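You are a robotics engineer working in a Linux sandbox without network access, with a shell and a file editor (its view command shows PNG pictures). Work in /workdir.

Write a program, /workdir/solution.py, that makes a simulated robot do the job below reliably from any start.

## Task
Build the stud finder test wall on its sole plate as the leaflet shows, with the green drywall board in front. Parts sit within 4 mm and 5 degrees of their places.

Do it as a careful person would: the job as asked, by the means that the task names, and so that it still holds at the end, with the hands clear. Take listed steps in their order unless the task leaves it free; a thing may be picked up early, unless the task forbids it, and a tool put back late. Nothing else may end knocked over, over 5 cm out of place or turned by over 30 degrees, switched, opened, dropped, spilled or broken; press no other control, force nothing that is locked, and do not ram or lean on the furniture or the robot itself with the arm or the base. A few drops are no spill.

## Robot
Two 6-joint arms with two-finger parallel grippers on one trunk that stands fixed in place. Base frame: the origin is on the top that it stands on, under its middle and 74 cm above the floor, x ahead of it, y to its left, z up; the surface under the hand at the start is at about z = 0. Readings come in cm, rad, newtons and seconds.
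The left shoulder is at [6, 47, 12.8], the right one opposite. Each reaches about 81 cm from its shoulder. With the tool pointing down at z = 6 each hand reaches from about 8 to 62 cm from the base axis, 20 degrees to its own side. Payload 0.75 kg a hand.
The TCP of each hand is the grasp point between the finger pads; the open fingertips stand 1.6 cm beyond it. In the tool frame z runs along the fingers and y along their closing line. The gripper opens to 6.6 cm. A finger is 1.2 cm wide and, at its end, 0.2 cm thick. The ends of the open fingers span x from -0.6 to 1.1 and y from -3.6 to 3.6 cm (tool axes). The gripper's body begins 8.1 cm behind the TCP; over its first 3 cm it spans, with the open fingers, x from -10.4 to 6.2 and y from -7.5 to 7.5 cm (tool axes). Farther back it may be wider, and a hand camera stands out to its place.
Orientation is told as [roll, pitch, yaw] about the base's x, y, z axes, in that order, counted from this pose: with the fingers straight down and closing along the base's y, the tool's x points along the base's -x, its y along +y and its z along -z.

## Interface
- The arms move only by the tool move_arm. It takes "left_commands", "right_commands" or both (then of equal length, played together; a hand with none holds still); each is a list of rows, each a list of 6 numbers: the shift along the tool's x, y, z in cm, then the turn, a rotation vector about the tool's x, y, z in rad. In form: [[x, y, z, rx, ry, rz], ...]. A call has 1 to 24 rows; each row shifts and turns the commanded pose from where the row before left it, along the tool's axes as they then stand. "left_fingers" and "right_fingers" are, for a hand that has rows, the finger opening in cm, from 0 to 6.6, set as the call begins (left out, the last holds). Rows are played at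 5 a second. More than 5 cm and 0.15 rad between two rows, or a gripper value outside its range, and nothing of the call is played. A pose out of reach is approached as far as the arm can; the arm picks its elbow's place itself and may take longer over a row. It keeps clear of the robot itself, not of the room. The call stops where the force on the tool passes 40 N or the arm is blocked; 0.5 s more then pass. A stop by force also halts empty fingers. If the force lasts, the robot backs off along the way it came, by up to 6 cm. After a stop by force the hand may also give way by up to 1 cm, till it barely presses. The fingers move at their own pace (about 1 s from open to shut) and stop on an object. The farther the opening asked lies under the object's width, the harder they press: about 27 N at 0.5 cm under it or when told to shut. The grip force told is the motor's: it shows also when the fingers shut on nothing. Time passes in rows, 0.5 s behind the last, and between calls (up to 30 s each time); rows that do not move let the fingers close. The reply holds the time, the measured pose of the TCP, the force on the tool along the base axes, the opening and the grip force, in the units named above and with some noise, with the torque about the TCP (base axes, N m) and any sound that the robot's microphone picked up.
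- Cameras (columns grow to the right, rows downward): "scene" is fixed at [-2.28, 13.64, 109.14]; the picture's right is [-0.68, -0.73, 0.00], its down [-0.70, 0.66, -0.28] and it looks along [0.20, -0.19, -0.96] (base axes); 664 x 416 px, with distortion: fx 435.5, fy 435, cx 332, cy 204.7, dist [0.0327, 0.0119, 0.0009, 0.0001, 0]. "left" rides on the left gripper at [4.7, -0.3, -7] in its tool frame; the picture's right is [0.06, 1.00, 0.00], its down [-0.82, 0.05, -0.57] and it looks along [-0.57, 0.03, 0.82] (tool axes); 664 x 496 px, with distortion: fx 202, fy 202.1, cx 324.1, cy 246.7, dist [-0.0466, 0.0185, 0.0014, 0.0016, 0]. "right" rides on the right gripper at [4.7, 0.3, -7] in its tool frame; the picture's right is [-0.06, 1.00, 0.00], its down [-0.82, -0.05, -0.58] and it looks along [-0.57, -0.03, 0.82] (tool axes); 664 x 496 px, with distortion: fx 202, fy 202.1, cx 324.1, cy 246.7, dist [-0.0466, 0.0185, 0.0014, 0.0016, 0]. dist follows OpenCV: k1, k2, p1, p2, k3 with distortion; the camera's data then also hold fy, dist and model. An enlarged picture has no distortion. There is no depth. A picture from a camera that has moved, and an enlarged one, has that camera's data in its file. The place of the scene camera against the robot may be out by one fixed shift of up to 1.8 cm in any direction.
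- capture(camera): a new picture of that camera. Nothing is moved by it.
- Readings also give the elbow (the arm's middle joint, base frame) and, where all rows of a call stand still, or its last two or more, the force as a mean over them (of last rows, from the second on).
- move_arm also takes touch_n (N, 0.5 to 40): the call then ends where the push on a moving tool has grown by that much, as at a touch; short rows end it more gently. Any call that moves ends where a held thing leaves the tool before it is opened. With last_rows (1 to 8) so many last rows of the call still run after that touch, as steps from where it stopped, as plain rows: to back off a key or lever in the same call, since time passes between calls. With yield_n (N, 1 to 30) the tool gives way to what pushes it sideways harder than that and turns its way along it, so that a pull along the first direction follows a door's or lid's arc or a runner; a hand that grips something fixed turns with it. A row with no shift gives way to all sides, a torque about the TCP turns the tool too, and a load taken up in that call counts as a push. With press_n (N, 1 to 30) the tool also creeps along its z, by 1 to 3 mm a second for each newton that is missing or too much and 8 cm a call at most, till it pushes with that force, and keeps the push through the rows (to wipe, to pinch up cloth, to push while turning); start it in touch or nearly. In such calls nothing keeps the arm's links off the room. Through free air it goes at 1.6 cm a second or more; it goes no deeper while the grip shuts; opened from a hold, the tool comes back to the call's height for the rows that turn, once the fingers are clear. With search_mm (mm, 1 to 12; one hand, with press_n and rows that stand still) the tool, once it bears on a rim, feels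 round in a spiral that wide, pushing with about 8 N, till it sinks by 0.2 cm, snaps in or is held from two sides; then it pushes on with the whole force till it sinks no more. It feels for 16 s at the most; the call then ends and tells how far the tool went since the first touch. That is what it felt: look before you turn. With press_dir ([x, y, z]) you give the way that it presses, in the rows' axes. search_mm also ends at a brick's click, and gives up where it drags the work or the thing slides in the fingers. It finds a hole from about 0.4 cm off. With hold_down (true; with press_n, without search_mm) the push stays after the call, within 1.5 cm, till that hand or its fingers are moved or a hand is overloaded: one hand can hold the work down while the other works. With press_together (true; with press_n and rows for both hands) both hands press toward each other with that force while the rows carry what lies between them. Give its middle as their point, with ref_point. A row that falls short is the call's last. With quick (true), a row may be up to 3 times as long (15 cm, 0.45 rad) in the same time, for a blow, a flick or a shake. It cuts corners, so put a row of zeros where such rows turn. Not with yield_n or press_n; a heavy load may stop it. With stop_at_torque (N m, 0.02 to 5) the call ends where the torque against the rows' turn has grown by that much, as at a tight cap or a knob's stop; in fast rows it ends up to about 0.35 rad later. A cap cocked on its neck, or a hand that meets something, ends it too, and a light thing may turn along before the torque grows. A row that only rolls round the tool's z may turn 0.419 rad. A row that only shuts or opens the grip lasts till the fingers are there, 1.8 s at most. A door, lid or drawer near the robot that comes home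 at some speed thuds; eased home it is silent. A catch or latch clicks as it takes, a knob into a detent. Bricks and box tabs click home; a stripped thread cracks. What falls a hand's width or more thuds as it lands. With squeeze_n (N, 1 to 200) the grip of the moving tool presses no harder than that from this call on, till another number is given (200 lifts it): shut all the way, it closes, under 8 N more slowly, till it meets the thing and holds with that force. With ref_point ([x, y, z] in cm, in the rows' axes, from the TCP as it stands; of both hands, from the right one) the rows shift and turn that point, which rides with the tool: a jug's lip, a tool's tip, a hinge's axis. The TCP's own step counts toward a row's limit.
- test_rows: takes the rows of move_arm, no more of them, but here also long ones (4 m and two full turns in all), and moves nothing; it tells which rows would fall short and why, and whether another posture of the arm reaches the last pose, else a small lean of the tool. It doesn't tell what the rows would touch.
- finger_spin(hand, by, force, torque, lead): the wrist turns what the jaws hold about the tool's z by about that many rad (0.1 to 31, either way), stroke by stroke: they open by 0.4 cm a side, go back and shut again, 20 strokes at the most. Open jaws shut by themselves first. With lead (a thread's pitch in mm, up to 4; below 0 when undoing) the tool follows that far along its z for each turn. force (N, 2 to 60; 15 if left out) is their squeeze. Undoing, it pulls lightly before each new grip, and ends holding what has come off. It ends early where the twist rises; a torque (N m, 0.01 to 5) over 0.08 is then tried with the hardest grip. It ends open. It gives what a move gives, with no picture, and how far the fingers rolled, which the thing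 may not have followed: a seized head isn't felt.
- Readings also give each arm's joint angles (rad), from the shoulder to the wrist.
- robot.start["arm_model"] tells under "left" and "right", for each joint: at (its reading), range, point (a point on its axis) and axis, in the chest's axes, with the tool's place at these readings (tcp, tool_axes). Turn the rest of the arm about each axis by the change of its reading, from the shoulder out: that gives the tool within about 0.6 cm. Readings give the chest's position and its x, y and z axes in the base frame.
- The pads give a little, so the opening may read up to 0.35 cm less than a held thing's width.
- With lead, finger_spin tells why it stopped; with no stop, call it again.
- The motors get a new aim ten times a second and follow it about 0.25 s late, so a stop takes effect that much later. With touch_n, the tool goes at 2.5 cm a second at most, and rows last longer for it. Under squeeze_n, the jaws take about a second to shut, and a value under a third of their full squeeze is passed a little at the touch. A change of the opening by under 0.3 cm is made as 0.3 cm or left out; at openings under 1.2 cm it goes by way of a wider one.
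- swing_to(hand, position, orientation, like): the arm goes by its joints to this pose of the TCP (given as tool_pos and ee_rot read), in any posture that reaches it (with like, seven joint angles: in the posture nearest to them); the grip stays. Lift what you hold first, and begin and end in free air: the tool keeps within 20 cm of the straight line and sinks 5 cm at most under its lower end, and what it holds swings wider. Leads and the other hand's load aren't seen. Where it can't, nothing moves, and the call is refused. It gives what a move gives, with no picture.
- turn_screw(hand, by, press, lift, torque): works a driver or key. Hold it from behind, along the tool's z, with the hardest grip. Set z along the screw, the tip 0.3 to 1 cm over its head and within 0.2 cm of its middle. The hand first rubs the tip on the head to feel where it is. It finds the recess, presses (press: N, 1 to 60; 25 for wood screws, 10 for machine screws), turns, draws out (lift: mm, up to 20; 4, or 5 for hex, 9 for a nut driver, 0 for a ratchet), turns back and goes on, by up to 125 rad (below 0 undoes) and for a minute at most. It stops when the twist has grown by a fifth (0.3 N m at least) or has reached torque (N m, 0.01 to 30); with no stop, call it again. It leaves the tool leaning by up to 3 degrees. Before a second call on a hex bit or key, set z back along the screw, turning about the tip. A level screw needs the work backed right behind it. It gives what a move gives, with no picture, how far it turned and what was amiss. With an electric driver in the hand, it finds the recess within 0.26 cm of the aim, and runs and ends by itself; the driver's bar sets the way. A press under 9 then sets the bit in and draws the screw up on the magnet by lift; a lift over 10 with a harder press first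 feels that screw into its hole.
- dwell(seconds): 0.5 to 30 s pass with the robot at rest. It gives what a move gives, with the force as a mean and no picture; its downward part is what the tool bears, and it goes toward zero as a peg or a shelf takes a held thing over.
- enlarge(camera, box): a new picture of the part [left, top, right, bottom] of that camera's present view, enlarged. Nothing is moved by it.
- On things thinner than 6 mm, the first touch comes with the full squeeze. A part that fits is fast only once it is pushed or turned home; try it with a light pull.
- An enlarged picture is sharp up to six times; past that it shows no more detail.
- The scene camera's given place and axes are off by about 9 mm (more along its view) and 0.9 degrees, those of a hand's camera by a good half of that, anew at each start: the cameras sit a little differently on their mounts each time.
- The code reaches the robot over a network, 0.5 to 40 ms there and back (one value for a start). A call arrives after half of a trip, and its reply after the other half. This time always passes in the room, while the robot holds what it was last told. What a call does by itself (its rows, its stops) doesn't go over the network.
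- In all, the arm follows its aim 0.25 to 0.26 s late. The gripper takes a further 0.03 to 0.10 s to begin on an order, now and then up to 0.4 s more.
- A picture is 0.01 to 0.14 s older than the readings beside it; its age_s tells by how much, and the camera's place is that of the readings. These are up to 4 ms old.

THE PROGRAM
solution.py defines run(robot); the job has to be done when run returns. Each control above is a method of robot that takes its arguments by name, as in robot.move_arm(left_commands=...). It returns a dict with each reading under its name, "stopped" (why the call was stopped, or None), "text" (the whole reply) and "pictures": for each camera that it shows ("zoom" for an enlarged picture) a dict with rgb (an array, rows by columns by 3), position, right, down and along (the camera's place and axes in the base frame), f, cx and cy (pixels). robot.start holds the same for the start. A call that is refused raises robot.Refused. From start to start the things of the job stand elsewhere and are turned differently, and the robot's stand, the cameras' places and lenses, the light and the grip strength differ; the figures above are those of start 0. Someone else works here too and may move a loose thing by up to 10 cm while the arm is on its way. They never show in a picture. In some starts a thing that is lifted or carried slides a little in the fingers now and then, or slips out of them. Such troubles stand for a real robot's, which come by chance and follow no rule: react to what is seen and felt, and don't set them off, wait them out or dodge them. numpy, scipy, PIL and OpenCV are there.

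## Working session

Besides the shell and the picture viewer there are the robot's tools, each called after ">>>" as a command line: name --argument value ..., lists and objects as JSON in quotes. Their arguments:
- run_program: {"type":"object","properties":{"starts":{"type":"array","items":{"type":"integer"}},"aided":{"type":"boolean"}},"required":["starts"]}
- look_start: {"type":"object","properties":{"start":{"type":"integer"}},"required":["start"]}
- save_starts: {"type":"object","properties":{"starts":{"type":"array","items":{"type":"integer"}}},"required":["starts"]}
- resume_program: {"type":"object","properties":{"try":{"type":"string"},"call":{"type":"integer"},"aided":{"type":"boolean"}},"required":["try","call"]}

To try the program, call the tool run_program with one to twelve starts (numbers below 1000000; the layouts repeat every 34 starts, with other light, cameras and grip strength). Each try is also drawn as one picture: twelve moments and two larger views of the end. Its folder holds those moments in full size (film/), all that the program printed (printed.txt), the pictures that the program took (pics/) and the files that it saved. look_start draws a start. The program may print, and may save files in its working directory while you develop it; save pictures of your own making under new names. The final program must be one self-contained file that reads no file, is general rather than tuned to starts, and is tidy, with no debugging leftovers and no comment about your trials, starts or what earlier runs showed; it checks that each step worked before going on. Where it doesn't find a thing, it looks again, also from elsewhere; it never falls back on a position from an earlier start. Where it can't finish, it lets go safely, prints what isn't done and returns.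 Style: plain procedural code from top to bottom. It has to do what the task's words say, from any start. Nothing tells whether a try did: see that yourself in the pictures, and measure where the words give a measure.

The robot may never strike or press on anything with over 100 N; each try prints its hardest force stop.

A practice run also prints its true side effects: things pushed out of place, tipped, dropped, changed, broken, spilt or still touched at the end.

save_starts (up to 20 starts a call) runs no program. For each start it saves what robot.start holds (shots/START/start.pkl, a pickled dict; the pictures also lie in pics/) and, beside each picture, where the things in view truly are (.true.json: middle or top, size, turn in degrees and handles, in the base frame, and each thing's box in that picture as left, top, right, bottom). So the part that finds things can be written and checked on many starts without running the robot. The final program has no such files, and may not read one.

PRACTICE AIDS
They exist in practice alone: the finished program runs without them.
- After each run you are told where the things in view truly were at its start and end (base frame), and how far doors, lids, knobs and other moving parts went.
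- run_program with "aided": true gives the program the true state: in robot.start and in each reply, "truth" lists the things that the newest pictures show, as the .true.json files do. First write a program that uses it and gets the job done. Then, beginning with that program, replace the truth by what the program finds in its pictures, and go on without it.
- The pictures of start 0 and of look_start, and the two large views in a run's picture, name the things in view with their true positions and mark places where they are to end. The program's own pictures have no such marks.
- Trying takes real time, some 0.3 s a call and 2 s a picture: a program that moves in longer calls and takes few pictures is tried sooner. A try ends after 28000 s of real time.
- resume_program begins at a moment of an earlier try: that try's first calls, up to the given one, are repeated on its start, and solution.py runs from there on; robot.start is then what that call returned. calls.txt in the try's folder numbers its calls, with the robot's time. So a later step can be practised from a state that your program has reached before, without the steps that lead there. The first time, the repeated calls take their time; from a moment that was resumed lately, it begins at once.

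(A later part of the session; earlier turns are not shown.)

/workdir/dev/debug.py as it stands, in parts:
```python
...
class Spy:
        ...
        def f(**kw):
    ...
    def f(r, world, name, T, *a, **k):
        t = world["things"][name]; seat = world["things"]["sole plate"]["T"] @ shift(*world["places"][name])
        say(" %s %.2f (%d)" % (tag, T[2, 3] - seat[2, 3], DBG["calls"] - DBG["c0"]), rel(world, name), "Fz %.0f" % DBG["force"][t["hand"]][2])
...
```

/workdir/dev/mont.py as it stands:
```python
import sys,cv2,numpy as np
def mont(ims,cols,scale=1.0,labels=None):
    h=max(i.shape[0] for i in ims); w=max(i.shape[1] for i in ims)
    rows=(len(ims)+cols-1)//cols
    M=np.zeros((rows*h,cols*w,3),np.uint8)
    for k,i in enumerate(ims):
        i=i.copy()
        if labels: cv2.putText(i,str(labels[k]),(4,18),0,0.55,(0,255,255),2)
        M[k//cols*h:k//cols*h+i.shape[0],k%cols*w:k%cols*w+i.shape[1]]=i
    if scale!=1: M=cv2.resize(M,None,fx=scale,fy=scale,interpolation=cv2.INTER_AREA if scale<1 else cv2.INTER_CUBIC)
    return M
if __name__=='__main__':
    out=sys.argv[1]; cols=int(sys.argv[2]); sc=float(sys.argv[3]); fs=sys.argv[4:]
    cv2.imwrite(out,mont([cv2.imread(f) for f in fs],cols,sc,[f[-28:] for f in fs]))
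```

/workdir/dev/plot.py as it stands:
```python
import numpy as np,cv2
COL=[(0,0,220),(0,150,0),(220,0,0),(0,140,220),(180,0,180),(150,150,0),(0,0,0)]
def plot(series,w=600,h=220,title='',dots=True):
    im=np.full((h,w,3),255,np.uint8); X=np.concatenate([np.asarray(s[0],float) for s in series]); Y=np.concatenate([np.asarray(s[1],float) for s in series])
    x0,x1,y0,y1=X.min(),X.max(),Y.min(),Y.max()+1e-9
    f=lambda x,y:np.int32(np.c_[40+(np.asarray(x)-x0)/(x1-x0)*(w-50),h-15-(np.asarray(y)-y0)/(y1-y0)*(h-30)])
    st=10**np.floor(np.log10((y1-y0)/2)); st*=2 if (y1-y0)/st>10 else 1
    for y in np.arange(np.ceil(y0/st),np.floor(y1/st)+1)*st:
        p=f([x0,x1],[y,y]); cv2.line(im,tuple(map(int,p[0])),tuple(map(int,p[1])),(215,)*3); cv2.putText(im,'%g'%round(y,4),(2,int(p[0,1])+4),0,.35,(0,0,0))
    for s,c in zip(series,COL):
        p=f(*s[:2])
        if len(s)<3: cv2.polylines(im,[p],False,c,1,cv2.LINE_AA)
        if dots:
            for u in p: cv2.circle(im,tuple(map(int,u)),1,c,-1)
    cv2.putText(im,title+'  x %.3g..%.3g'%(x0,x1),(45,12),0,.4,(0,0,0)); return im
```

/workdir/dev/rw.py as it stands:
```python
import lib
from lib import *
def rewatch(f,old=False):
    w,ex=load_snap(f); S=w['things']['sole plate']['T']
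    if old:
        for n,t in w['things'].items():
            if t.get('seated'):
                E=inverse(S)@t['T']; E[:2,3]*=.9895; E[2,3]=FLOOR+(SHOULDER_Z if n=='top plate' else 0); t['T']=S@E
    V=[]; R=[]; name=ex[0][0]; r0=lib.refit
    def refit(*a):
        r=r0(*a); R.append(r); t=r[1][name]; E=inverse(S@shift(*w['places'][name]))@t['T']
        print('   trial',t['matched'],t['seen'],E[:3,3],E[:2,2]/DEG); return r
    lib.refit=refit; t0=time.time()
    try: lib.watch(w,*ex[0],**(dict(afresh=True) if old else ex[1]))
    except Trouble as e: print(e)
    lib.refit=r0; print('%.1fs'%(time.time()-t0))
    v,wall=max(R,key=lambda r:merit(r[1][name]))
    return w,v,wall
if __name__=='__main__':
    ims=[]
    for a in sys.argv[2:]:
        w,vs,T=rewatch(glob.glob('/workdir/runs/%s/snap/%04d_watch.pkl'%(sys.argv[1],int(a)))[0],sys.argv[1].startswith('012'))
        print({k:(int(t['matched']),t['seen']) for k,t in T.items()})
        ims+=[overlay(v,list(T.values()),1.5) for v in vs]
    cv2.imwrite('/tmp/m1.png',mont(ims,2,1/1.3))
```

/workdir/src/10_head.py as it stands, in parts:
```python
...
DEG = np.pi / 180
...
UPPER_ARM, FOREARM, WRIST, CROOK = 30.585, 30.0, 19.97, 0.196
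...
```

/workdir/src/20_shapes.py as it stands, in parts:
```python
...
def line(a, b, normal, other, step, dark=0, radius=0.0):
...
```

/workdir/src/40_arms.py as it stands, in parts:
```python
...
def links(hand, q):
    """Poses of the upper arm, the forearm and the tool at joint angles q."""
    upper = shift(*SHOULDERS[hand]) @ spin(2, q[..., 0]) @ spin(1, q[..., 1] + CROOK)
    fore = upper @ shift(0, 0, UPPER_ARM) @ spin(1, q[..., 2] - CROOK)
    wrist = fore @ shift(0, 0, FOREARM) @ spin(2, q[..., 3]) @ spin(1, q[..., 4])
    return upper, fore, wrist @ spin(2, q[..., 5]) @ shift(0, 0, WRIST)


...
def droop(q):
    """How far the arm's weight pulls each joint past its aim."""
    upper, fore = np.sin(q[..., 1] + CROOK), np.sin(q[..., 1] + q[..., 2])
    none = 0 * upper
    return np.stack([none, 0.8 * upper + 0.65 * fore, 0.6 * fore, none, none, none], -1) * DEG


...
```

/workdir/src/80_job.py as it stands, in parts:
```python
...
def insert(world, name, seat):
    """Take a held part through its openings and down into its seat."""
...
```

```bash
cd /workdir; for s in 2 16 7 12; do echo == $s; grep "ENTERED\|TROUBLE\|PUT\|STOP\|ROUTE\|TEXT\|END\|CHOOSE" runs/014_start$s/log.txt | grep -v "TROUBLE in \(fit_part\|enter\|steer\|pick\)" | cut -c1-150 | awk 'NR<=36'; done
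```

```text
== 2
[11 p3] ROUTE left [-1.3  25.8  33.   -0.   -0.03 -0.  ] [-0.96 22.   34.    0.    0.14 -0.  ] [-1.3  -0.26  1.5  -0.    1.93  0.  ] [-0.96 -0.48  1.6
[20 p7] ROUTE right [ 1.31 25.75 33.03  0.   -0.04  0.  ] [ 0.96 22.   34.    0.    0.14  0.  ] [ 1.3  -0.26  1.5   0.    1.93 -0.  ] [ 0.96 -0.48  1.
[27 p10] CHOOSE pine stud 1 right lean 20 pad [0.  0.  9.8] to [ 30.43 -14.08   1.2 ] True t=126
[45 p13] STOPPED move_arm stopped in row 4 (right hand): the held thing left the tool; the commanded pose is now the measured one
[45 p13] TROUBLE in play the right arm was stopped: stopped in row 4 (right hand): the held thing left the tool; the commanded pose is now the measure
[45 p13] PUT BACK pine stud 1
[46 p13] TROUBLE in play the pine stud 1 slipped out of the fingers
[71 p23] CHOOSE pine stud 1 right lean 28 pad [0.  0.  9.8] to [ 30.43 -14.08   1.2 ] True t=220
[111 p35] ENTERED pine stud 1 2.0 dips 1 pics 8
[120 p37] CHOOSE pine stud 2 left lean 10 pad [0.  0.  9.8] to [30.27  7.52  1.2 ] True t=308
[159 p51] ENTERED pine stud 2 2.0 dips 4 pics 10
[167 p53] CHOOSE steel stud left lean 20 pad [0.  0.  9.8] to [30.35 -3.28  1.2 ] True t=380
[233 p75] ENTERED steel stud 2.0 dips 11 pics 18
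[242 p77] CHOOSE top plate left lean 12 pad [0.   0.   1.15] to [30.35 -3.28 12.5 ] True t=489
[247 p79] TROUBLE in sight the top plate is no longer where it was
[272 p89] CHOOSE top plate left lean 12 pad [0.   0.   1.15] to [30.35 -3.28 12.5 ] True t=537
[305 p101] ENTERED top plate 2.0 dips 2 pics 8
[315 p103] CHOOSE copper pipe right lean 28 pad [ 0.   0.  13.8] to [30.31  2.12  1.2 ] True t=619
[356 p115] ENTERED copper pipe 13.1 dips 1 pics 8
[383 p123] ENTERED copper pipe 2.0 dips 3 pics 8
[393 p125] CHOOSE white pipe right lean 20 pad [ 0.   0.  13.8] to [30.38 -7.08  1.2 ] True t=744
[422 p137] ENTERED white pipe 13.1 dips 1 pics 8
[476 p151] ENTERED white pipe 2.0 dips 6 pics 14
[485 p153] CHOOSE blue conduit right lean 10 pad [ 0.   0.  13.8] to [ 30.4  -10.68   1.2 ] True t=915
[530 p165] ENTERED blue conduit 13.1 dips 1 pics 8
[552 p173] ENTERED blue conduit 2.0 dips 1 pics 8
[561 p175] CHOOSE plywood board right lean 10 pad [ 0.   0.  12.2] to [33.55 -3.26  1.2 ] True t=1029
[776 p225] TROUBLE in watch the plywood board is not where it should be
[776 p225] TROUBLE in watch the plywood board is not where it should be
[780 p226] TROUBLE in watch the plywood board is not where it should be
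[780 p226] PUT BACK plywood board
[784 p227] TROUBLE in watch the plywood board is not where it should be
[786 p227] TEXT heard: thud
[810 p237] TROUBLE in choose no way to bring the plywood board to its place
[832 p247] TROUBLE in choose no way to bring the plywood board to its place
[854 p257] TROUBLE in choose no way to bring the plywood board to its place
== 16
[10 p3] ROUTE left [-1.3  25.68 33.    0.   -0.04  0.  ] [-0.96 22.   34.    0.    0.14 -0.  ] [-1.31 -0.26  1.51  0.    1.93 -0.01] [-0.96 -0.48  1.6
[19 p7] ROUTE right [ 1.3  25.84 33.    0.   -0.03 -0.  ] [ 0.96 22.   34.    0.    0.14  0.  ] [ 1.3  -0.26  1.5  -0.    1.93 -0.  ] [ 0.96 -0.48  1.
[48 p20] CHOOSE pine stud 2 left lean 20 pad [0.  0.  9.8] to [26.57 -8.56  1.2 ] True t=178
[141 p42] ENTERED pine stud 2 2.0 dips 17 pics 18
[151 p44] CHOOSE pine stud 1 left lean 0 pad [0.  0.  9.8] to [26.1  13.03  1.2 ] True t=298
[185 p56] ENTERED pine stud 1 2.0 dips 1 pics 8
[194 p58] CHOOSE steel stud left lean 0 pad [0.  0.  9.8] to [26.33  2.24  1.2 ] True t=368
[261 p78] ENTERED steel stud 2.0 dips 14 pics 16
[270 p80] CHOOSE top plate left lean 0 pad [0.   0.   1.15] to [26.33  2.24 12.5 ] True t=481
[302 p92] ENTERED top plate 2.0 dips 2 pics 8
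[311 p94] CHOOSE copper pipe left lean 28 pad [ 0.   0.  13.8] to [26.21  7.64  1.2 ] True t=556
[349 p106] ENTERED copper pipe 13.1 dips 2 pics 8
[366 p114] ENTERED copper pipe 2.0 dips 1 pics 8
[377 p116] CHOOSE white pipe right lean 20 pad [ 0.   0.  13.8] to [26.42 -1.56  1.2 ] True t=672
[441 p132] ENTERED white pipe 13.1 dips 3 pics 12
[470 p140] ENTERED white pipe 2.0 dips 1 pics 8
[480 p142] CHOOSE blue conduit right lean 10 pad [ 0.   0.  13.8] to [26.5  -5.16  1.2 ] True t=829
[524 p154] ENTERED blue conduit 13.1 dips 4 pics 8
[626 p172] ENTERED blue conduit 2.0 dips 16 pics 18
[635 p174] CHOOSE plywood board right lean 10 pad [ 0.   0.  12.2] to [29.53  2.31  1.2 ] True t=1049
[637 p175] TROUBLE in sight the plywood board is no longer where it was
[661 p185] CHOOSE plywood board right lean 10 pad [ 0.   0.  12.2] to [29.53  2.31  1.2 ] True t=1108
[931 p239] TROUBLE in watch the plywood board is not where it should be
[931 p239] TROUBLE in watch the plywood board is not where it should be
[935 p240] TROUBLE in watch the plywood board is not where it should be
[935 p240] PUT BACK plywood board
[941 p241] TROUBLE in watch the plywood board is not where it should be
[946 p241] TEXT heard: thud
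[1054 p289] CHOOSE plywood board right lean 10 pad [ 0.   0.  12.2] to [29.53  2.31  1.2 ] True t=1863
[1057 p290] TROUBLE in sight the plywood board is no longer where it was
[1307 p402] END t=2836
== 7
[11 p3] ROUTE left [-1.31 25.62 33.04  0.   -0.04  0.  ] [-0.96 22.   34.    0.    0.14 -0.  ] [-1.32 -0.26  1.51  0.    1.93 -0.01] [-0.96 -0.48  1.6
[20 p7] ROUTE right [ 1.31 25.99 32.92 -0.   -0.04 -0.  ] [ 0.96 22.   34.    0.    0.14  0.  ] [ 1.31 -0.25  1.5  -0.    1.93  0.  ] [ 0.96 -0.48  1.
[27 p10] CHOOSE pine stud 2 left lean 0 pad [0.  0.  9.8] to [31.18  6.32  1.2 ] True t=124
[71 p22] ENTERED pine stud 2 2.0 dips 1 pics 8
[81 p24] CHOOSE pine stud 1 left lean 0 pad [0.  0.  9.8] to [31.62 27.91  1.2 ] True t=218
[110 p34] ENTERED pine stud 1 2.0 dips 1 pics 6
[120 p36] CHOOSE steel stud left lean 0 pad [0.  0.  9.8] to [31.4  17.12  1.2 ] True t=283
[155 p48] ENTERED steel stud 2.0 dips 1 pics 8
[164 p50] CHOOSE top plate left lean 0 pad [0.   0.   1.15] to [31.4  17.12 12.5 ] True t=359
[169 p51] TEXT left hand out of reach, approached as far as the arm can: row 10 (row 10: the arm would meet the robot's body; short by 1.1 cm and 0.0 
[170 p51] TEXT left hand out of reach, approached as far as the arm can: row 5 (row 5: the arm would meet the robot's body; short by 0.6 cm and 0.0 ra
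[177 p52] TEXT left hand out of reach, approached as far as the arm can: row 10 (row 10: the arm would meet the robot's body; short by 0.6 cm and 0.0 
[177 p52] TROUBLE in play move_arm was refused: row 1 steps farther than a row can; nothing moved
[178 p52] TROUBLE in play move_arm was refused: row 1 steps farther than a row can; nothing moved
[180 p52] TEXT left hand out of reach, approached as far as the arm can: row 14 (row 14: joint 5 at its end (1 is at the shoulder); short by 1.3 cm an
[182 p53] TEXT left hand out of reach, approached as far as the arm can: row 2 (row 2: joint 5 at its end (1 is at the shoulder); short by 1.2 cm and 
[184 p54] TEXT left hand out of reach, approached as far as the arm can: row 1 (row 1: joint 5 at its end (1 is at the shoulder); short by 0.3 cm and 
[186 p55] TEXT left hand out of reach, approached as far as the arm can: row 2 (row 2: joint 5 at its end (1 is at the shoulder); short by 1.7 cm and 
[189 p56] TEXT left hand out of reach, approached as far as the arm can: row 4 (row 4: joint 5 at its end (1 is at the shoulder); short by 0.9 cm and 
[192 p57] TEXT left hand out of reach, approached as far as the arm can: row 4 (row 4: joint 5 at its end (1 is at the shoulder); short by 1.5 cm and 
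[205 p62] CHOOSE top plate left lean 0 pad [0.   0.   1.15] to [31.4  17.12 12.5 ] True t=410
[206 p62] TEXT left hand out of reach, approached as far as the arm can: row 3 (row 3: joint 5 at its end (1 is at the shoulder); short by 0.8 cm and 
[209 p63] TROUBLE in play move_arm was refused: row 1 steps farther than a row can; nothing moved
[212 p63] TEXT left hand out of reach, approached as far as the arm can: row 7 (row 7: joint 5 at its end (1 is at the shoulder); short by 0.6 cm and 
[214 p64] TEXT left hand out of reach, approached as far as the arm can: row 2 (row 2: joint 5 at its end (1 is at the shoulder); short by 1.1 cm and 
[235 p73] CHOOSE top plate left lean 0 pad [0.   0.   1.15] to [31.4  17.12 12.5 ] True t=455
[240 p74] TEXT left hand out of reach, approached as far as the arm can: row 14 (row 14: the arm would meet the robot's body; short by 0.9 cm and 0.0 
[240 p74] TROUBLE in play move_arm was refused: row 1 steps farther than a row can; nothing moved
[241 p74] TROUBLE in play move_arm was refused: row 1 steps farther than a row can; nothing moved
[245 p75] TEXT left hand out of reach, approached as far as the arm can: row 2 (row 2: joint 5 at its end (1 is at the shoulder); short by 0.7 cm and 
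[247 p76] TEXT left hand out of reach, approached as far as the arm can: row 2 (row 2: joint 5 at its end (1 is at the shoulder); short by 0.9 cm and 
[250 p77] TEXT left hand out of reach, approached as far as the arm can: row 2 (row 2: joint 5 at its end (1 is at the shoulder); short by 0.7 cm and 
[256 p79] TEXT left hand out of reach, approached as far as the arm can: row 12 (row 12: joint 5 at its end (1 is at the shoulder); short by 2.4 cm an
[269 p84] CHOOSE top plate left lean 0 pad [0.   0.   1.15] to [31.4  17.12 12.5 ] True t=502
[270 p84] TEXT left hand out of reach, approached as far as the arm can: row 2 (row 2: joint 5 at its end (1 is at the shoulder); short by 0.7 cm and 
[276 p85] TEXT left hand out of reach, approached as far as the arm can: row 14 (row 14: the arm would meet the robot's body; short by 0.7 cm and 0.0 
== 12
[11 p3] ROUTE left [-1.31 25.91 33.01  0.01 -0.03 -0.  ] [-0.96 22.   34.    0.    0.14 -0.  ] [-1.31 -0.26  1.5  -0.    1.93 -0.01] [-0.96 -0.48  1.6
[20 p7] ROUTE right [ 1.3  25.68 32.88  0.01 -0.03 -0.  ] [ 0.96 22.   34.    0.    0.14  0.  ] [ 1.3  -0.26  1.51 -0.    1.93 -0.01] [ 0.96 -0.48  1.
[27 p10] CHOOSE pine stud 1 left lean 0 pad [0.  0.  9.8] to [31.05  6.47  1.2 ] True t=126
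[92 p26] ENTERED pine stud 1 2.0 dips 5 pics 12
[101 p28] CHOOSE pine stud 2 left lean 0 pad [0.  0.  9.8] to [30.32 28.06  1.2 ] True t=230
[133 p40] ENTERED pine stud 2 2.0 dips 1 pics 8
[142 p42] CHOOSE steel stud left lean 0 pad [0.  0.  9.8] to [30.68 17.26  1.2 ] True t=298
[187 p56] ENTERED steel stud 2.0 dips 4 pics 10
[198 p58] TROUBLE in choose no way to bring the top plate to its place
[212 p64] ROUTE right [ 1.3  26.19 33.01 -0.01 -0.03 -0.  ] [ 0.96 22.   34.    0.    0.14  0.  ] [ 1.37 -0.24  1.48 -0.06  1.92  0.07] [ 1.06 -0.48  
[219 p67] TROUBLE in choose no way to bring the top plate to its place
[233 p73] ROUTE right [ 1.31 26.02 33.3  -0.01 -0.03 -0.  ] [ 0.96 22.   34.    0.    0.14  0.  ] [ 1.37 -0.23  1.47 -0.05  1.94  0.07] [ 1.06 -0.48  
[240 p76] TROUBLE in choose no way to bring the top plate to its place
[254 p82] ROUTE right [ 1.3  26.17 33.08 -0.   -0.03 -0.  ] [ 0.96 22.   34.    0.    0.14  0.  ] [ 1.37 -0.23  1.48 -0.06  1.93  0.07] [ 1.06 -0.48  
[261 p85] TROUBLE in choose no way to bring the top plate to its place
[275 p91] ROUTE right [ 1.3  26.13 33.02 -0.   -0.03 -0.  ] [ 0.96 22.   34.    0.    0.14  0.  ] [ 1.37 -0.23  1.48 -0.06  1.93  0.07] [ 1.06 -0.48  
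[282 p94] TROUBLE in choose no way to bring the top plate to its place
[296 p100] ROUTE right [ 1.31 26.08 32.88 -0.01 -0.03 -0.  ] [ 0.96 22.   34.    0.    0.14  0.  ] [ 1.37 -0.24  1.49 -0.06  1.92  0.07] [ 1.06 -0.48 
[303 p103] TROUBLE in choose no way to bring the top plate to its place
[317 p109] ROUTE right [ 1.3  26.07 32.97 -0.01 -0.03 -0.  ] [ 0.96 22.   34.    0.    0.14  0.  ] [ 1.37 -0.24  1.48 -0.05  1.92  0.07] [ 1.06 -0.48 
[324 p112] TROUBLE in choose no way to bring the top plate to its place
[338 p118] ROUTE right [ 1.3  26.01 33.09 -0.01 -0.03 -0.  ] [ 0.96 22.   34.    0.    0.14  0.  ] [ 1.37 -0.24  1.48 -0.05  1.93  0.07] [ 1.06 -0.48 
[345 p121] TROUBLE in choose no way to bring the top plate to its place
[345 p121] END t=902
```

```bash
cd /workdir && awk '/CHOOSE pine stud 2/{f=1} f{print} /ENTERED/{if(f)exit}' runs/014_start16/log.txt | cut -c1-215 | sed 's/| true.*est-true/e/; s/  */ /g' | sed -n 6,42p
```

```text
[68 p24] watch*1 foot [-0.03 0.23 8.38] lean [-0.2 -0.79] yaw 0.0 m 76/93 sole 90/90 dgrip [-0.18 0.01 -0.03] [-0.5 -0.1 0.2] e [0.51 0.3 0.03] tilt 1
[71 p24] post right eye-work [ 23.9 -13.36 35.14]
[73 p26] watch*2 foot [-0.33 -0.03 3.94] lean [1. 0.53] yaw 0.1 m 191/216 sole 335/339 dgrip [-0. -0. 0.] [0.1 0.1 0.3] e [ 0.5 0.25 -0.01] tilt 1
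[74 p26] steer 3.10 (1) foot [0.16 0.12 3.06] lean [-0.16 -0.2 ] yaw 0.0 Fz 1
[76 p28] watch 2 foot [0.04 0.12 3.03] lean [ 0.04 -0.17] yaw 0.1 m 154/163 sole 309/322 dgrip [-0.01 0.01 0.02] [-0. 0.1 -0.1] e [ 0.57 0.19 -0.02] tilt 0
[81 p28] steer 2.50 (4) foot [0.12 0.09 2.48] lean [0.46 0.1 ] yaw -0.3 Fz 1
[83 p30] watch 2 foot [-0.01 0.11 2.46] lean [0.48 0.13] yaw -0.2 m 156/162 sole 293/311 dgrip [0. 0. 0.] [-0. -0. -0.1] e [0.59 0.19 0.01] tilt 1
[91 p30] steer 2.50 (7) foot [0. 0.03 2.33] lean [0.61 0.05] yaw -0.2 Fz -1
[92 p30] dip 1.30 (1) foot [-0.08 0. 2.03] lean [0.94 0.23] yaw 0.0 Fz 2
[93 p30] dip 2.55 (1) foot [-0.13 -0.09 2.05] lean [1.05 0.45] yaw -0.0 Fz -1
[94 p30] dip 2.55 (1) foot [-0.19 -0.21 2.1 ] lean [1.16 0.62] yaw -0.1 Fz -3
[95 p30] dip 2.55 (1) foot [-0.06 0.01 2.63] lean [0.6 0.11] yaw 0.1 Fz 0
[97 p32] watch 2 foot [-0.16 0.01 2.58] lean [0.53 0.2 ] yaw 0.1 m 154/163 sole 292/317 dgrip [ 0.01 -0. 0.03] [ 0. -0.1 0.1] e [0.51 0.24 0.03] tilt 1
[100 p32] steer 2.50 (2) foot [0.12 0.06 2.54] lean [0.15 0.15] yaw 0.1 Fz 2
[101 p32] dip 1.28 (1) foot [-0.06 -0.06 2.01] lean [0.88 0.51] yaw 0.0 Fz 3
[102 p32] dip 2.55 (1) foot [-0.04 0.03 2. ] lean [0.95 0.29] yaw -0.0 Fz 4
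[103 p32] dip 2.55 (1) foot [-0.09 0.05 2.13] lean [0.95 0.29] yaw -0.0 Fz 0
[104 p32] dip 2.55 (1) foot [-0.05 -0.01 2.17] lean [0.83 0.39] yaw -0.1 Fz -2
[106 p34] watch 2 foot [-0.23 0.01 2.15] lean [1.34 0.39] yaw -0.1 m 156/163 sole 285/306 dgrip [-0. -0. -0.01] [0.1 0.4 0.1] e [ 0.53 0.21 -0. ] tilt 1
[109 p34] steer 2.50 (2) foot [0.09 0.02 2.4 ] lean [-0.69 -0.32] yaw -0.2 Fz 2
[111 p36] watch 2 foot [0.01 0.02 2.37] lean [-0.64 -0.34] yaw -0.3 m 157/163 sole 286/306 dgrip [-0.01 -0. -0.01] [-0. 0. 0.] e [0.55 0.2 0.02] tilt 1
[116 p36] steer 2.50 (4) foot [0.13 0.05 2.59] lean [-0.81 -0.27] yaw -0.1 Fz -1
[117 p36] dip 1.26 (1) foot [0.07 0.1 1.92] lean [-0.13 -0.03] yaw -0.0 Fz 0
[118 p36] dip 2.55 (1) foot [0.01 0.11 1.97] lean [-0.02 -0.02] yaw -0.0 Fz -4
[119 p36] dip 2.55 (1) foot [0.18 0.23 2.47] lean [-0.52 -0.32] yaw 0.2 Fz -2
[121 p38] watch 2 foot [0.04 0.24 2.45] lean [-0.45 -0.26] yaw 0.2 m 155/162 sole 296/311 dgrip [ 0. -0. -0.02] [ 0. -0. 0.] e [ 0.58 0.25 -0. ] tilt 1
[125 p38] steer 2.50 (3) foot [0.1 0.01 2.6 ] lean [-0.62 -0.37] yaw 0.0 Fz 0
[126 p38] dip 1.24 (1) foot [-0.15 -0.13 2.07] lean [ 0.01 -0.18] yaw -0.3 Fz 4
[127 p38] dip 2.55 (1) foot [-0.11 -0.15 2.08] lean [-0.06 -0.13] yaw -0.3 Fz 1
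[128 p38] dip 2.55 (1) foot [-0.09 -0.15 2.2 ] lean [-0.17 -0.13] yaw -0.3 Fz -1
[129 p38] dip 2.55 (1) foot [-0.06 -0.11 2.58] lean [-0.5 -0.47] yaw -0.4 Fz 1
[131 p40] watch 2 foot [-0.15 -0.08 2.54] lean [-0.41 -0.45] yaw -0.4 m 149/162 sole 280/307 dgrip [ 0.01 -0. 0.02] [0. 0. 0.1] e [ 0.53 0.24 -0.01] tilt 1
[137 p40] steer 2.50 (5) foot [0.04 0.1 2.33] lean [-0.35 -0.16] yaw 0.2 Fz -0
[138 p40] dip 1.22 (1) foot [-0.02 0.03 1.85] lean [-0.07 -0.04] yaw 0.1 Fz -0
[139 p40] dip 1.55 (1) foot [ 0.01 -0.03 1.56] lean [0.16 0.08] yaw 0.0 Fz 1
[141 p42] watch 2 foot [-0.04 -0.02 1.52] lean [0.07 0.11] yaw -0.0 m 138/146 sole 276/293 dgrip [-0. 0. 0.03] [ 0. -0. -0.] e [0.56 0.27 0.07] tilt 0
[141 p42] ENTERED pine stud 2 2.0 dips 17 pics 18
```

```bash
cd /workdir && python - <<'E'
import sys; sys.path.insert(0,'dev')
from lib import *
M=pickle.load(open('runs/014_start16/moves.pkl','rb')); last={}
for c,h,aims,q,pl,F in M:
    if h in last and 88<=c<=139 and h=='left':
        la,lq=last[h]; f=lambda v:' '.join('%5.2f'%x for x in v/DEG)
        print(c,len(aims),'da',f(aims[-1]-la),'|dq',f(q-lq),'|lag',f((aims[-1]+droop(q)-q)[:3]),'|pl',f(pl[1:3]),'Fz %.0f'%F[2])
    last[h]=(aims[-1],q)
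    if c==100: Q=q
print(Q,links('left',Q)[2][:3,3])
E
```

```text
88 2 da  0.01  1.19 -0.29  0.00  0.00 -0.03 |dq  0.02  0.06 -0.16 -0.19 -0.24  0.19 |lag -0.34  0.24 -0.37 |pl  0.55 -0.34 Fz 1
89 2 da  0.55 -1.21  0.86  0.00  0.00 -0.06 |dq -0.03 -0.11  0.46  0.30 -0.04 -0.02 |lag  0.24 -0.86  0.03 |pl -0.55  0.05 Fz 1
90 2 da -0.04 -0.03 -0.66  0.00  0.00 -0.24 |dq -0.01 -0.00 -0.55 -0.04  0.07 -0.06 |lag  0.21 -0.89 -0.08 |pl -0.55 -0.06 Fz -0
91 2 da -0.01  0.02  0.59  0.00  0.00 -0.16 |dq  0.07  0.01  0.51 -0.14 -0.17  0.12 |lag  0.13 -0.88 -0.00 |pl -0.54  0.02 Fz -1
92 5 da  0.00  2.08  0.00  0.00  0.00  0.00 |dq -0.01  0.27  0.03  0.04  0.04 -0.26 |lag  0.13  0.93 -0.03 |pl  0.55 -0.01 Fz 2
93 4 da  0.00 -1.60 -0.00  0.00  0.00  0.00 |dq  0.03  0.05 -0.14 -0.18  0.29  0.06 |lag  0.10 -0.71  0.11 |pl -0.55  0.13 Fz -1
94 4 da  0.00 -0.48 -0.00  0.00  0.00  0.00 |dq -0.03 -0.04 -0.04 -0.11  0.24 -0.01 |lag  0.13 -1.15  0.14 |pl -0.55  0.17 Fz -3
95 4 da  0.00 -0.44 -0.00  0.00  0.00  0.00 |dq -0.00 -0.48 -0.06  0.30 -0.19 -0.15 |lag  0.13 -1.12  0.21 |pl -0.51  0.23 Fz 0
98 1 da  0.00  0.00  0.00  0.00  0.00  0.00 |dq  0.00  0.00 -0.06  0.00  0.06 -0.01 |lag  0.13 -1.12  0.26 |pl -0.55  0.34 Fz -1
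99 2 da -0.03  1.47 -1.06  0.00  0.00  0.08 |dq  0.05 -0.10 -0.46 -0.22 -0.15  0.06 |lag  0.05  0.45 -0.34 |pl  0.55 -0.26 Fz -2
100 3 da  0.02  0.36  0.89  0.00  0.00  0.19 |dq -0.01  0.07  0.79  0.07 -0.53 -0.01 |lag  0.09  0.74 -0.24 |pl  0.55 -0.17 Fz 2
101 5 da  0.00  1.21  0.00  0.00  0.00  0.00 |dq -0.00  0.62 -0.24 -0.06  0.44  0.04 |lag  0.09  1.33 -0.01 |pl  0.55  0.07 Fz 3
102 4 da  0.00 -1.62 -0.00  0.00  0.00  0.00 |dq -0.04  0.12 -0.22  0.23  0.07 -0.01 |lag  0.13 -0.41  0.21 |pl -0.55  0.29 Fz 4
103 4 da  0.00 -0.53  0.00  0.00  0.00  0.00 |dq  0.04 -0.11 -0.05 -0.00  0.17  0.01 |lag  0.08 -0.83  0.27 |pl -0.55  0.34 Fz 0
104 4 da  0.00 -0.41  0.00  0.00  0.00  0.00 |dq  0.01 -0.05  0.05 -0.16 -0.06  0.06 |lag  0.08 -1.18  0.22 |pl -0.55  0.29 Fz -2
107 1 da  0.00  0.00  0.00  0.00  0.00  0.00 |dq  0.00  0.06 -0.15  0.05  0.20 -0.03 |lag  0.07 -1.24  0.37 |pl -0.55  0.34 Fz -1
108 7 da  0.00 -2.11  3.57 -0.26 -3.35  0.43 |dq -0.03 -2.41  3.59 -0.05 -3.47  0.07 |lag  0.10 -0.97  0.35 |pl -0.25  0.32 Fz 1
109 2 da -0.55  1.00  0.12  0.00  0.00  0.15 |dq  0.01 -0.04  0.78 -0.30 -0.61  0.61 |lag -0.46  0.07 -0.31 |pl  0.55 -0.34 Fz 2
112 1 da  0.00  0.00  0.00  0.00  0.00  0.00 |dq  0.00  0.01 -0.01 -0.04  0.03  0.12 |lag -0.46  0.07 -0.30 |pl  0.37  0.07 Fz 0
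113 2 da  0.53 -1.04  0.35  0.00  0.00 -0.29 |dq -0.04 -0.02  0.00  0.04  0.30 -0.28 |lag  0.10 -0.96  0.05 |pl -0.55  0.34 Fz -2
114 2 da  0.11  1.18 -0.95  0.00  0.00 -0.05 |dq  0.02  0.02 -0.08 -0.03  0.01  0.02 |lag  0.19  0.20 -0.81 |pl  0.55 -0.34 Fz -3
115 2 da  0.10  0.06 -0.19  0.00  0.00 -0.06 |dq  0.01  0.02 -0.27 -0.03  0.02 -0.01 |lag  0.28  0.24 -0.73 |pl  0.55 -0.26 Fz -3
116 2 da  0.10  0.05  0.06  0.00  0.00 -0.03 |dq  0.09 -0.10  0.20 -0.01 -0.22  0.06 |lag  0.29  0.39 -0.87 |pl  0.55 -0.34 Fz -1
117 6 da  0.00  1.27  0.00  0.00  0.00  0.00 |dq  0.05  0.91 -0.49  0.05  0.30 -0.04 |lag  0.24  0.76 -0.38 |pl  0.55  0.15 Fz 0
118 4 da  0.00 -1.70 -0.00  0.00  0.00  0.00 |dq  0.01  0.00 -0.12  0.05  0.23 -0.03 |lag  0.23 -0.94 -0.25 |pl -0.55  0.27 Fz -4
119 4 da  0.00 -0.55 -0.00  0.00  0.00  0.00 |dq -0.03 -0.31 -0.28  0.16 -0.03 -0.26 |lag  0.25 -1.19  0.02 |pl -0.55  0.34 Fz -2
122 1 da  0.00  0.00  0.00  0.00  0.00  0.00 |dq -0.00 -0.06 -0.01 -0.02  0.02 -0.01 |lag  0.26 -1.13  0.03 |pl -0.55  0.34 Fz -1
123 2 da -0.62 -0.18  0.34  0.00  0.00  0.07 |dq -0.07 -0.10 -0.04 -0.07  0.04 -0.06 |lag -0.30 -1.20  0.42 |pl -0.55  0.34 Fz -2
124 2 da -0.02 -0.05  0.34  0.00  0.00  0.17 |dq -0.01 -0.23  0.58 -0.07 -0.45  0.08 |lag -0.31 -1.02  0.17 |pl -0.37  0.09 Fz 1
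125 2 da  0.00 -0.28  0.53  0.00  0.00  0.18 |dq -0.12 -0.13  0.16  0.20  0.08  0.03 |lag -0.19 -1.17  0.55 |pl -0.52  0.34 Fz 0
126 6 da  0.00  2.37  0.00  0.00  0.00  0.00 |dq -0.02  0.20  0.49 -0.04  0.01  0.35 |lag -0.17  0.99  0.06 |pl  0.55 -0.15 Fz 4
127 4 da  0.00 -1.56 -0.00  0.00  0.00  0.00 |dq -0.01  0.02 -0.04 -0.04 -0.04 -0.10 |lag -0.16 -0.59  0.09 |pl -0.55 -0.12 Fz 1
128 4 da  0.00 -0.45 -0.00  0.00  0.00  0.00 |dq  0.00 -0.11 -0.00 -0.04  0.01  0.00 |lag -0.17 -0.93  0.09 |pl -0.55 -0.11 Fz -1
129 3 da  0.00 -0.34 -0.00  0.00  0.00  0.00 |dq -0.06 -0.48  0.19  0.16 -0.13  0.07 |lag -0.11 -0.78 -0.09 |pl -0.40 -0.30 Fz 1
132 1 da  0.00  0.00  0.00  0.00  0.00  0.00 |dq -0.04 -0.04 -0.00  0.07  0.02 -0.07 |lag -0.07 -0.74 -0.09 |pl -0.43 -0.15 Fz 0
133 3 da  0.33  1.42 -0.76  0.00  0.00 -0.45 |dq -0.01  0.14 -0.26 -0.03  0.07 -0.12 |lag  0.27  0.55 -0.58 |pl  0.55 -0.34 Fz -1
134 3 da  0.12  0.35 -0.38  0.00  0.00 -0.24 |dq  0.12  0.56 -1.05 -0.33  0.61 -0.07 |lag  0.27  0.34  0.08 |pl  0.33  0.33 Fz -3
135 2 da  0.16  0.38 -0.02  0.00  0.00  0.01 |dq  0.05  0.12  0.11  0.04 -0.38 -0.25 |lag  0.39  0.60 -0.05 |pl  0.55  0.19 Fz 0
136 2 da  0.09 -1.29  0.46  0.00  0.00  0.26 |dq  0.11 -0.03  0.32  0.24 -0.20 -0.11 |lag  0.37 -0.66  0.09 |pl -0.55  0.33 Fz 1
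137 2 da -0.61 -0.28  0.21  0.00  0.00  0.21 |dq -0.03  0.02 -0.04 -0.04  0.16  0.08 |lag -0.21 -0.95  0.34 |pl -0.55  0.34 Fz -0
138 5 da  0.00  2.16  0.00  0.00  0.00  0.00 |dq -0.02  0.26  0.39 -0.07 -0.32  0.21 |lag -0.19  0.95 -0.05 |pl  0.55 -0.05 Fz -0
139 3 da  0.00  0.29  0.00  0.00  0.00  0.00 |dq -0.06  0.38 -0.17 -0.01  0.03 -0.02 |lag -0.14  0.86  0.11 |pl  0.45  0.12 Fz 1
[-1.16  0.65  0.91 -0.17  1.27  0.39] [26.28 -8.51 14.25]
```

```bash
cd /workdir && cat > dev/t2.py <<'E'
from lib import *
from plot import plot
R=[]
for k,d in enumerate(sorted(glob.glob('/workdir/runs/01[24]_*/moves.pkl'))):
    M=pickle.load(open(d,'rb')); last={}
    for c,h,a,q,pl,F in M:
        if h in last and abs(F[2])<6: R.append(np.r_[k*2+(h=='left'),len(a),q,(q-last[h][1])/DEG,(a[-1]-q)/DEG,(a[-1]-last[h][0])/DEG])
        last[h]=(a[-1],q)
R=np.array(R); q=R[:,2:8]; dq=R[:,8:14]; lag=R[:,14:20]; da=R[:,20:26]
U=np.sin(q[:,1]+CROOK); Fo=np.sin(q[:,1]+q[:,2]); Wr=np.sin(q[:,1]+q[:,2]+q[:,4])
ims=[]
for j in (0,1,2,5):
    load={1:0.8*U+.65*Fo,2:Fo}.get(j,0.8*U+.65*Fo)
    im=np.full((400,600,3),255,np.uint8)
    for y in np.arange(-3,1.6,.5): cv2.line(im,(0,int(130-y*80)),(600,int(130-y*80)),(220,220,220)); cv2.putText(im,'%.1f'%y,(0,int(130-y*80)),0,.4,(0,0,0))
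    for sg,col in ((1,(0,0,255)),(-1,(255,0,0))):
        for big in (0,1):
            m=(sg*dq[:,j]>.2)&(sg*da[:,j]>.1)&((abs(dq[:,j])>2.5)==big)&(abs(lag[:,j])<3.5)
            for x,y in zip(load[m],lag[m,j]): cv2.circle(im,(int(60+x*350),int(130-y*80)),2,col,-1 if not big else 1)
            A=np.c_[np.ones(m.sum()),U[m],Fo[m],Wr[m]] if j in(1,2) else np.ones((m.sum(),1)); co=np.linalg.lstsq(A,lag[m,j],rcond=None)[0]; res=lag[m,j]-A@co
            per=[res[R[m,0]==k].mean() for k in range(12) if (R[m,0]==k).sum()>8]
            print(j,sg,'big' if big else 'small',m.sum(),co,'sd %.2f'%res.std(),np.array(per))
    ims.append(im)
cv2.imwrite('/tmp/m1.png',mont(ims,2,1))
E
python dev/t2.py
```

```text
0 1 small 68 [0.32] sd 0.17 [ 0.04  0.04 -0.06]
0 1 big 305 [0.32] sd 0.30 [-0.29  0.02  0.13 -0.28  0.05  0.14  0.07 -0.31 -0.05]
0 -1 small 97 [-0.31] sd 0.24 [-0.2   0.   -0.08  0.26  0.14 -0.12  0.1 ]
0 -1 big 310 [-0.37] sd 0.30 [-0.17 -0.09  0.2   0.06 -0.18 -0.07  0.24  0.03 -0.08 -0.12]
1 1 small 281 [-1.31 -0.45  1.15 -0.14] sd 0.24 [-0.09 -0.1  -0.11 -0.13  0.04  0.13 -0.14  0.28  0.13]
1 1 big 365 [ 0.7  -0.5  -0.98  0.12] sd 0.36 [ 0.02 -0.08  0.01  0.09  0.04 -0.06  0.07 -0.07  0.21  0.01 -0.81]
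1 -1 small 296 [ 0.02 -1.73 -1.01 -0.27] sd 0.30 [ 0.06  0.06  0.02  0.01 -0.    0.1  -0.25  0.25  0.15]
1 -1 big 297 [-1.37 -1.59  0.42 -0.38] sd 0.26 [-0.21  0.02  0.01 -0.11  0.02 -0.1   0.05 -0.11  0.16  0.01  0.33]
2 1 small 218 [ 0.29 -0.07 -0.48 -0.26] sd 0.33 [ 0.28  0.09  0.17  0.12 -0.16 -0.13  0.09 -0.08]
2 1 big 446 [-0.48  0.03  0.31  0.08] sd 0.36 [ 0.11  0.01  0.03  0.05 -0.17  0.01 -0.07 -0.04  0.15  0.07  0.1 ]
2 -1 small 152 [ 0.48 -0.05 -1.53  0.39] sd 0.28 [ 0.08  0.02 -0.1   0.18 -0.01 -0.05  0.16]
2 -1 big 443 [-0.16  0.05 -0.91 -0.34] sd 0.41 [ 0.17  0.02 -0.02 -0.   -0.12  0.05 -0.05 -0.14  0.09 -0.01  0.21]
5 1 small 262 [0.16] sd 0.34 [-0.39  0.04  0.15 -0.25  0.01  0.18  0.1  -0.1  -0.39 -0.01]
5 1 big 137 [0.27] sd 0.32 [-0.26  0.01  0.23  0.07 -0.08  0.09  0.14 -0.04]
5 -1 small 335 [-0.18] sd 0.30 [-0.44 -0.28  0.16  0.21 -0.15  0.05  0.14 -0.03  0.01  0.02  0.16]
5 -1 big 138 [-0.2] sd 0.31 [-0.53  0.33 -0.05  0.04  0.24 -0.12 -0.08]
```

View /tmp/m1.png

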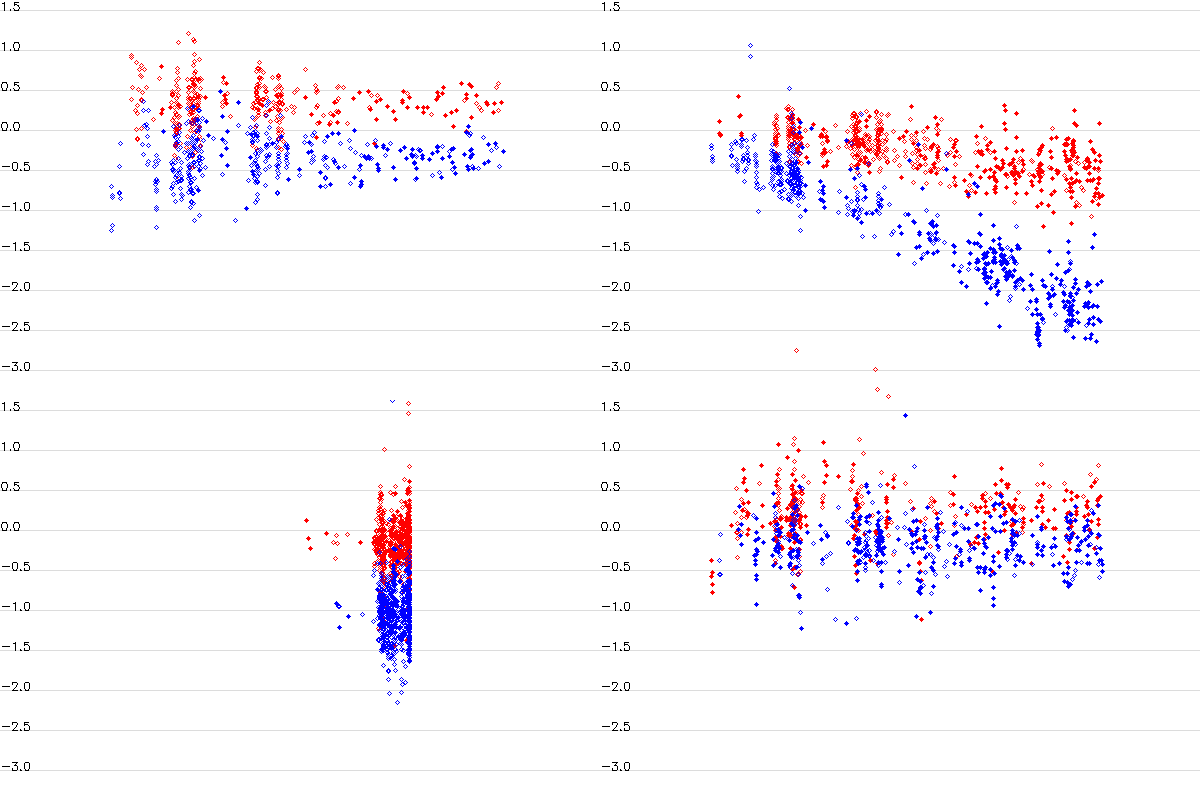

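```bash
cd /workdir && awk '/CHOOSE plywood/{f=1} f{print}' runs/014_start2/log.txt | cut -c1-215 | sed 's/| true.*est-true/e/; s/  */ /g' > /tmp/l.txt; sed -n 1,30p /tmp/l.txt; echo ...; grep watch /tmp/l.txt | tail -12 | cut -c1-150
```

```text
[561 p175] CHOOSE plywood board right lean 10 pad [ 0. 0. 12.2] to [33.55 -3.26 1.2 ] True t=1029
[564 p176] sight moved [ 0.17 0.04 -0.16] m 60/106 e [-0.4 -0.53 0.01] tilt 0
[567 p177] sight moved [ 0.25 -0.26 -0.19] m 72/126 e [-0.14 -0.78 -0. ] tilt 0
[570 p178] sight moved [ 0.64 0.23 -0.4 ] m 93/122 e [-0.2 -1.54 -0.02] tilt 0
[575 p178] PICK opening 0.88
[577 p179] watch*1 foot [-0.26 1.6 7.91] lean [-0.41 2.58] yaw 0.1 m 59/78 sole 62/75 dgrip [-0.7 0.02 0.33] [-2.6 0.3 0.3] e [-0.96 -0.94 0.31] tilt 0
[581 p179] post left eye-work [-19.11 -18.46 23.09]
[583 p181] watch*2 foot [-0.26 1.97 3.99] lean [-2.13 0.22] yaw -0.2 m 164/224 sole 221/236 dgrip [-0.49 -0.03 0.9 ] [-0.3 2.3 0.1] e [-0.96 -0.14 -0.12] tilt 4
[585 p181] steer 3.10 (2) foot [-0.06 -0.05 3.11] lean [ 0.06 -0.24] yaw 0.0 Fz -0
[587 p183] watch 2 foot [0.02 0.03 3.23] lean [-0.93 -0.38] yaw -0.0 m 161/208 sole 174/178 dgrip [-0.21 0.01 -0.04] [0. 1. 0.] e [-0.86 -0.08 0.03] tilt 3
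[591 p183] steer 2.51 (3) foot [-0.04 0.09 2.51] lean [ 0.29 -0.34] yaw 0.0 Fz -1
[593 p185] watch 2 foot [-0.01 0.09 2.56] lean [ 0.21 -0.29] yaw 0.1 m 161/207 sole 176/181 dgrip [-0.04 0. -0.03] [-0. 0. 0.] e [-0.89 -0.08 -0.04] tilt 3
[594 p185] steer 2.51 (0) foot [-0.02 0.05 2.55] lean [ 0.27 -0.26] yaw -0.0 Fz -0
[595 p185] dip 1.35 (1) foot [ 0.03 -0.01 2. ] lean [-0.03 0.01] yaw 0.1 Fz 3
[596 p185] dip 2.55 (1) foot [ 0.07 -0.04 1.98] lean [-0.1 0.17] yaw 0.1 Fz 1
[597 p185] dip 2.55 (1) foot [ 0.1 -0. 2.37] lean [ 0.2 -0.15] yaw 0.0 Fz -0
[599 p187] watch 2 foot [0.11 0.04 2.37] lean [ 0.26 -0.15] yaw 0.1 m 156/201 sole 175/186 dgrip [ 0.01 -0. -0. ] [ 0. -0.1 -0. ] e [-0.83 -0.11 -0.03] tilt 3
[602 p187] steer 2.51 (2) foot [0.01 0.05 2.44] lean [ 0.33 -0.2 ] yaw -0.0 Fz -3
[603 p187] dip 1.33 (1) foot [-0.08 0.08 1.98] lean [0.09 0.13] yaw -0.0 Fz 2
[604 p187] dip 2.55 (1) foot [-0.05 0.08 1.99] lean [0.09 0.19] yaw -0.2 Fz -4
[605 p187] dip 2.55 (1) foot [0.08 0.04 2.03] lean [-0.14 0.3 ] yaw -0.3 Fz -4
[606 p187] dip 2.55 (1) foot [-0.02 0.13 2.42] lean [ 0.33 -0.08] yaw -0.3 Fz -3
[608 p189] watch 2 foot [0.06 0.16 2.45] lean [ 0.2 -0.05] yaw -0.3 m 166/202 sole 175/184 dgrip [ 0.01 0. -0.02] [-0. 0.1 -0. ] e [-0.9 -0.14 -0.05] tilt 3
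[613 p189] steer 2.51 (4) foot [-0.05 -0.01 2.62] lean [ 0.31 -0.29] yaw -0.1 Fz -4
[614 p189] dip 1.31 (1) foot [-0.27 -0.03 2.1 ] lean [0.3 0.04] yaw -0.0 Fz -0
[615 p189] dip 2.55 (1) foot [-0.14 -0.11 2.11] lean [0.12 0.21] yaw 0.0 Fz -4
[616 p189] dip 2.55 (1) foot [-0.19 -0.1 2.37] lean [0.3 0.04] yaw 0.1 Fz -5
[618 p191] watch 2 foot [-0.11 -0.05 2.39] lean [0.23 0.04] yaw 0.0 m 154/201 sole 159/178 dgrip [ 0.01 -0. 0.02] [-0. -0. 0.] e [-0.89 -0.08 -0.01] tilt 3
[623 p191] steer 2.51 (4) foot [-0.02 0.05 2.34] lean [ 0.35 -0.16] yaw -0.0 Fz 1
[624 p191] dip 1.29 (1) foot [0.17 0.02 1.96] lean [-0.18 0.21] yaw -0.1 Fz 3
...
[689 p207] watch 2 foot [ 0.02 -0.05 2.36] lean [0.28 0.09] yaw 0.1 m 153/201 sole 162/170 dgrip [ 0. -0. -0.] [-0. -0.3 -0. ] e [-0.89 -0.11 -0.04] t
[700 p209] watch 2 foot [0.34 0.14 2.42] lean [ 0.18 -0.01] yaw -0.1 m 153/192 sole 180/187 dgrip [-0. -0. -0.01] [ 0.1 -0. -0.1] e [-0.91 -0.12 0.02]
[705 p211] watch 2 foot [-0.11 0.08 2.58] lean [ 0.78 -0.38] yaw -0.1 m 167/207 sole 176/184 dgrip [ 0.03 -0. 0. ] [-0. -0.1 0. ] e [-0.82 -0.14 -0.02
[715 p213] watch 2 foot [0.06 0.35 2.35] lean [ 0.26 -0.07] yaw 0.1 m 165/208 sole 178/190 dgrip [ 0. -0. -0.01] [ 0. 0.2 -0. ] e [-0.81 -0.15 -0.05] 
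[723 p215] watch 2 foot [-0.06 0.06 2.3 ] lean [ 0.35 -0.12] yaw -0.0 m 152/200 sole 177/187 dgrip [-0.03 0. -0.01] [-0. -0.2 0.1] e [-0.9 -0.14 0. ] 
[731 p217] watch 2 foot [-0.13 0.05 2.41] lean [ 0.44 -0.03] yaw -0.2 m 154/204 sole 174/188 dgrip [ 0. -0. -0.01] [-0. 0.1 0. ] e [-0.9 -0.08 0.01] t
[740 p219] watch 2 foot [-0.09 0.15 2.18] lean [0.34 0.34] yaw -0.2 m 162/210 sole 175/184 dgrip [ 0.07 -0.05 -0.04] [-0.3 0.1 -0.5] e [-0.86 -0.21 -0
[757 p221] watch 2 foot [ 0.05 -0.03 3.2 ] lean [1.6 1.4] yaw -3.7 m 100/207 sole 151/155 dgrip [ 0.07 -0.19 -0.64] [-0.3 -1.2 -0.4] e [-0.82 -0.2 -0.
[776 p225] TROUBLE in watch the plywood board is not where it should be
[776 p225] TROUBLE in watch the plywood board is not where it should be
[780 p226] TROUBLE in watch the plywood board is not where it should be
[784 p227] TROUBLE in watch the plywood board is not where it should be
```

```bash
cd /workdir/dev && ls ../runs/014_start2/snap | grep -A8 0564_ | tr '\n' ' '; python rw.py 014_start2 581 597
```

```text
   trial 94 198 [-0.37  1.97  4.75] [ 0.41 -0.13]
   trial 164 224 [-0.26  1.97  3.99] [-2.13  0.22]
   trial 164 224 [-0.26  1.97  3.98] [-2.14  0.25]
   trial 164 224 [-0.26  1.97  3.98] [-2.14  0.25]
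3.6s
{'sole plate': (221, 236), 'pine stud 2': (56, 57), 'steel stud': (76, 96), 'pine stud 1': (31, 31), 'plywood board': (164, 224), 'copper pipe': (63, 73), 'blue conduit': (57, 64), 'white pipe': (74, 110), 'top plate': (198, 218)}
   trial 156 201 [0.11 0.04 2.37] [ 0.26 -0.15]
   trial 145 191 [0.3  0.04 2.37] [ 0.22 -0.15]
   trial 156 200 [0.12 0.04 2.37] [ 0.22 -0.16]
   trial 155 201 [0.12 0.04 2.37] [ 0.25 -0.15]
3.2s
{'sole plate': (176, 187), 'pine stud 2': (57, 57), 'steel stud': (59, 60), 'pine stud 1': (33, 33), 'plywood board': (156, 200), 'copper pipe': (66, 72), 'blue conduit': (67, 89), 'white pipe': (83, 110), 'top plate': (164, 192)}
```

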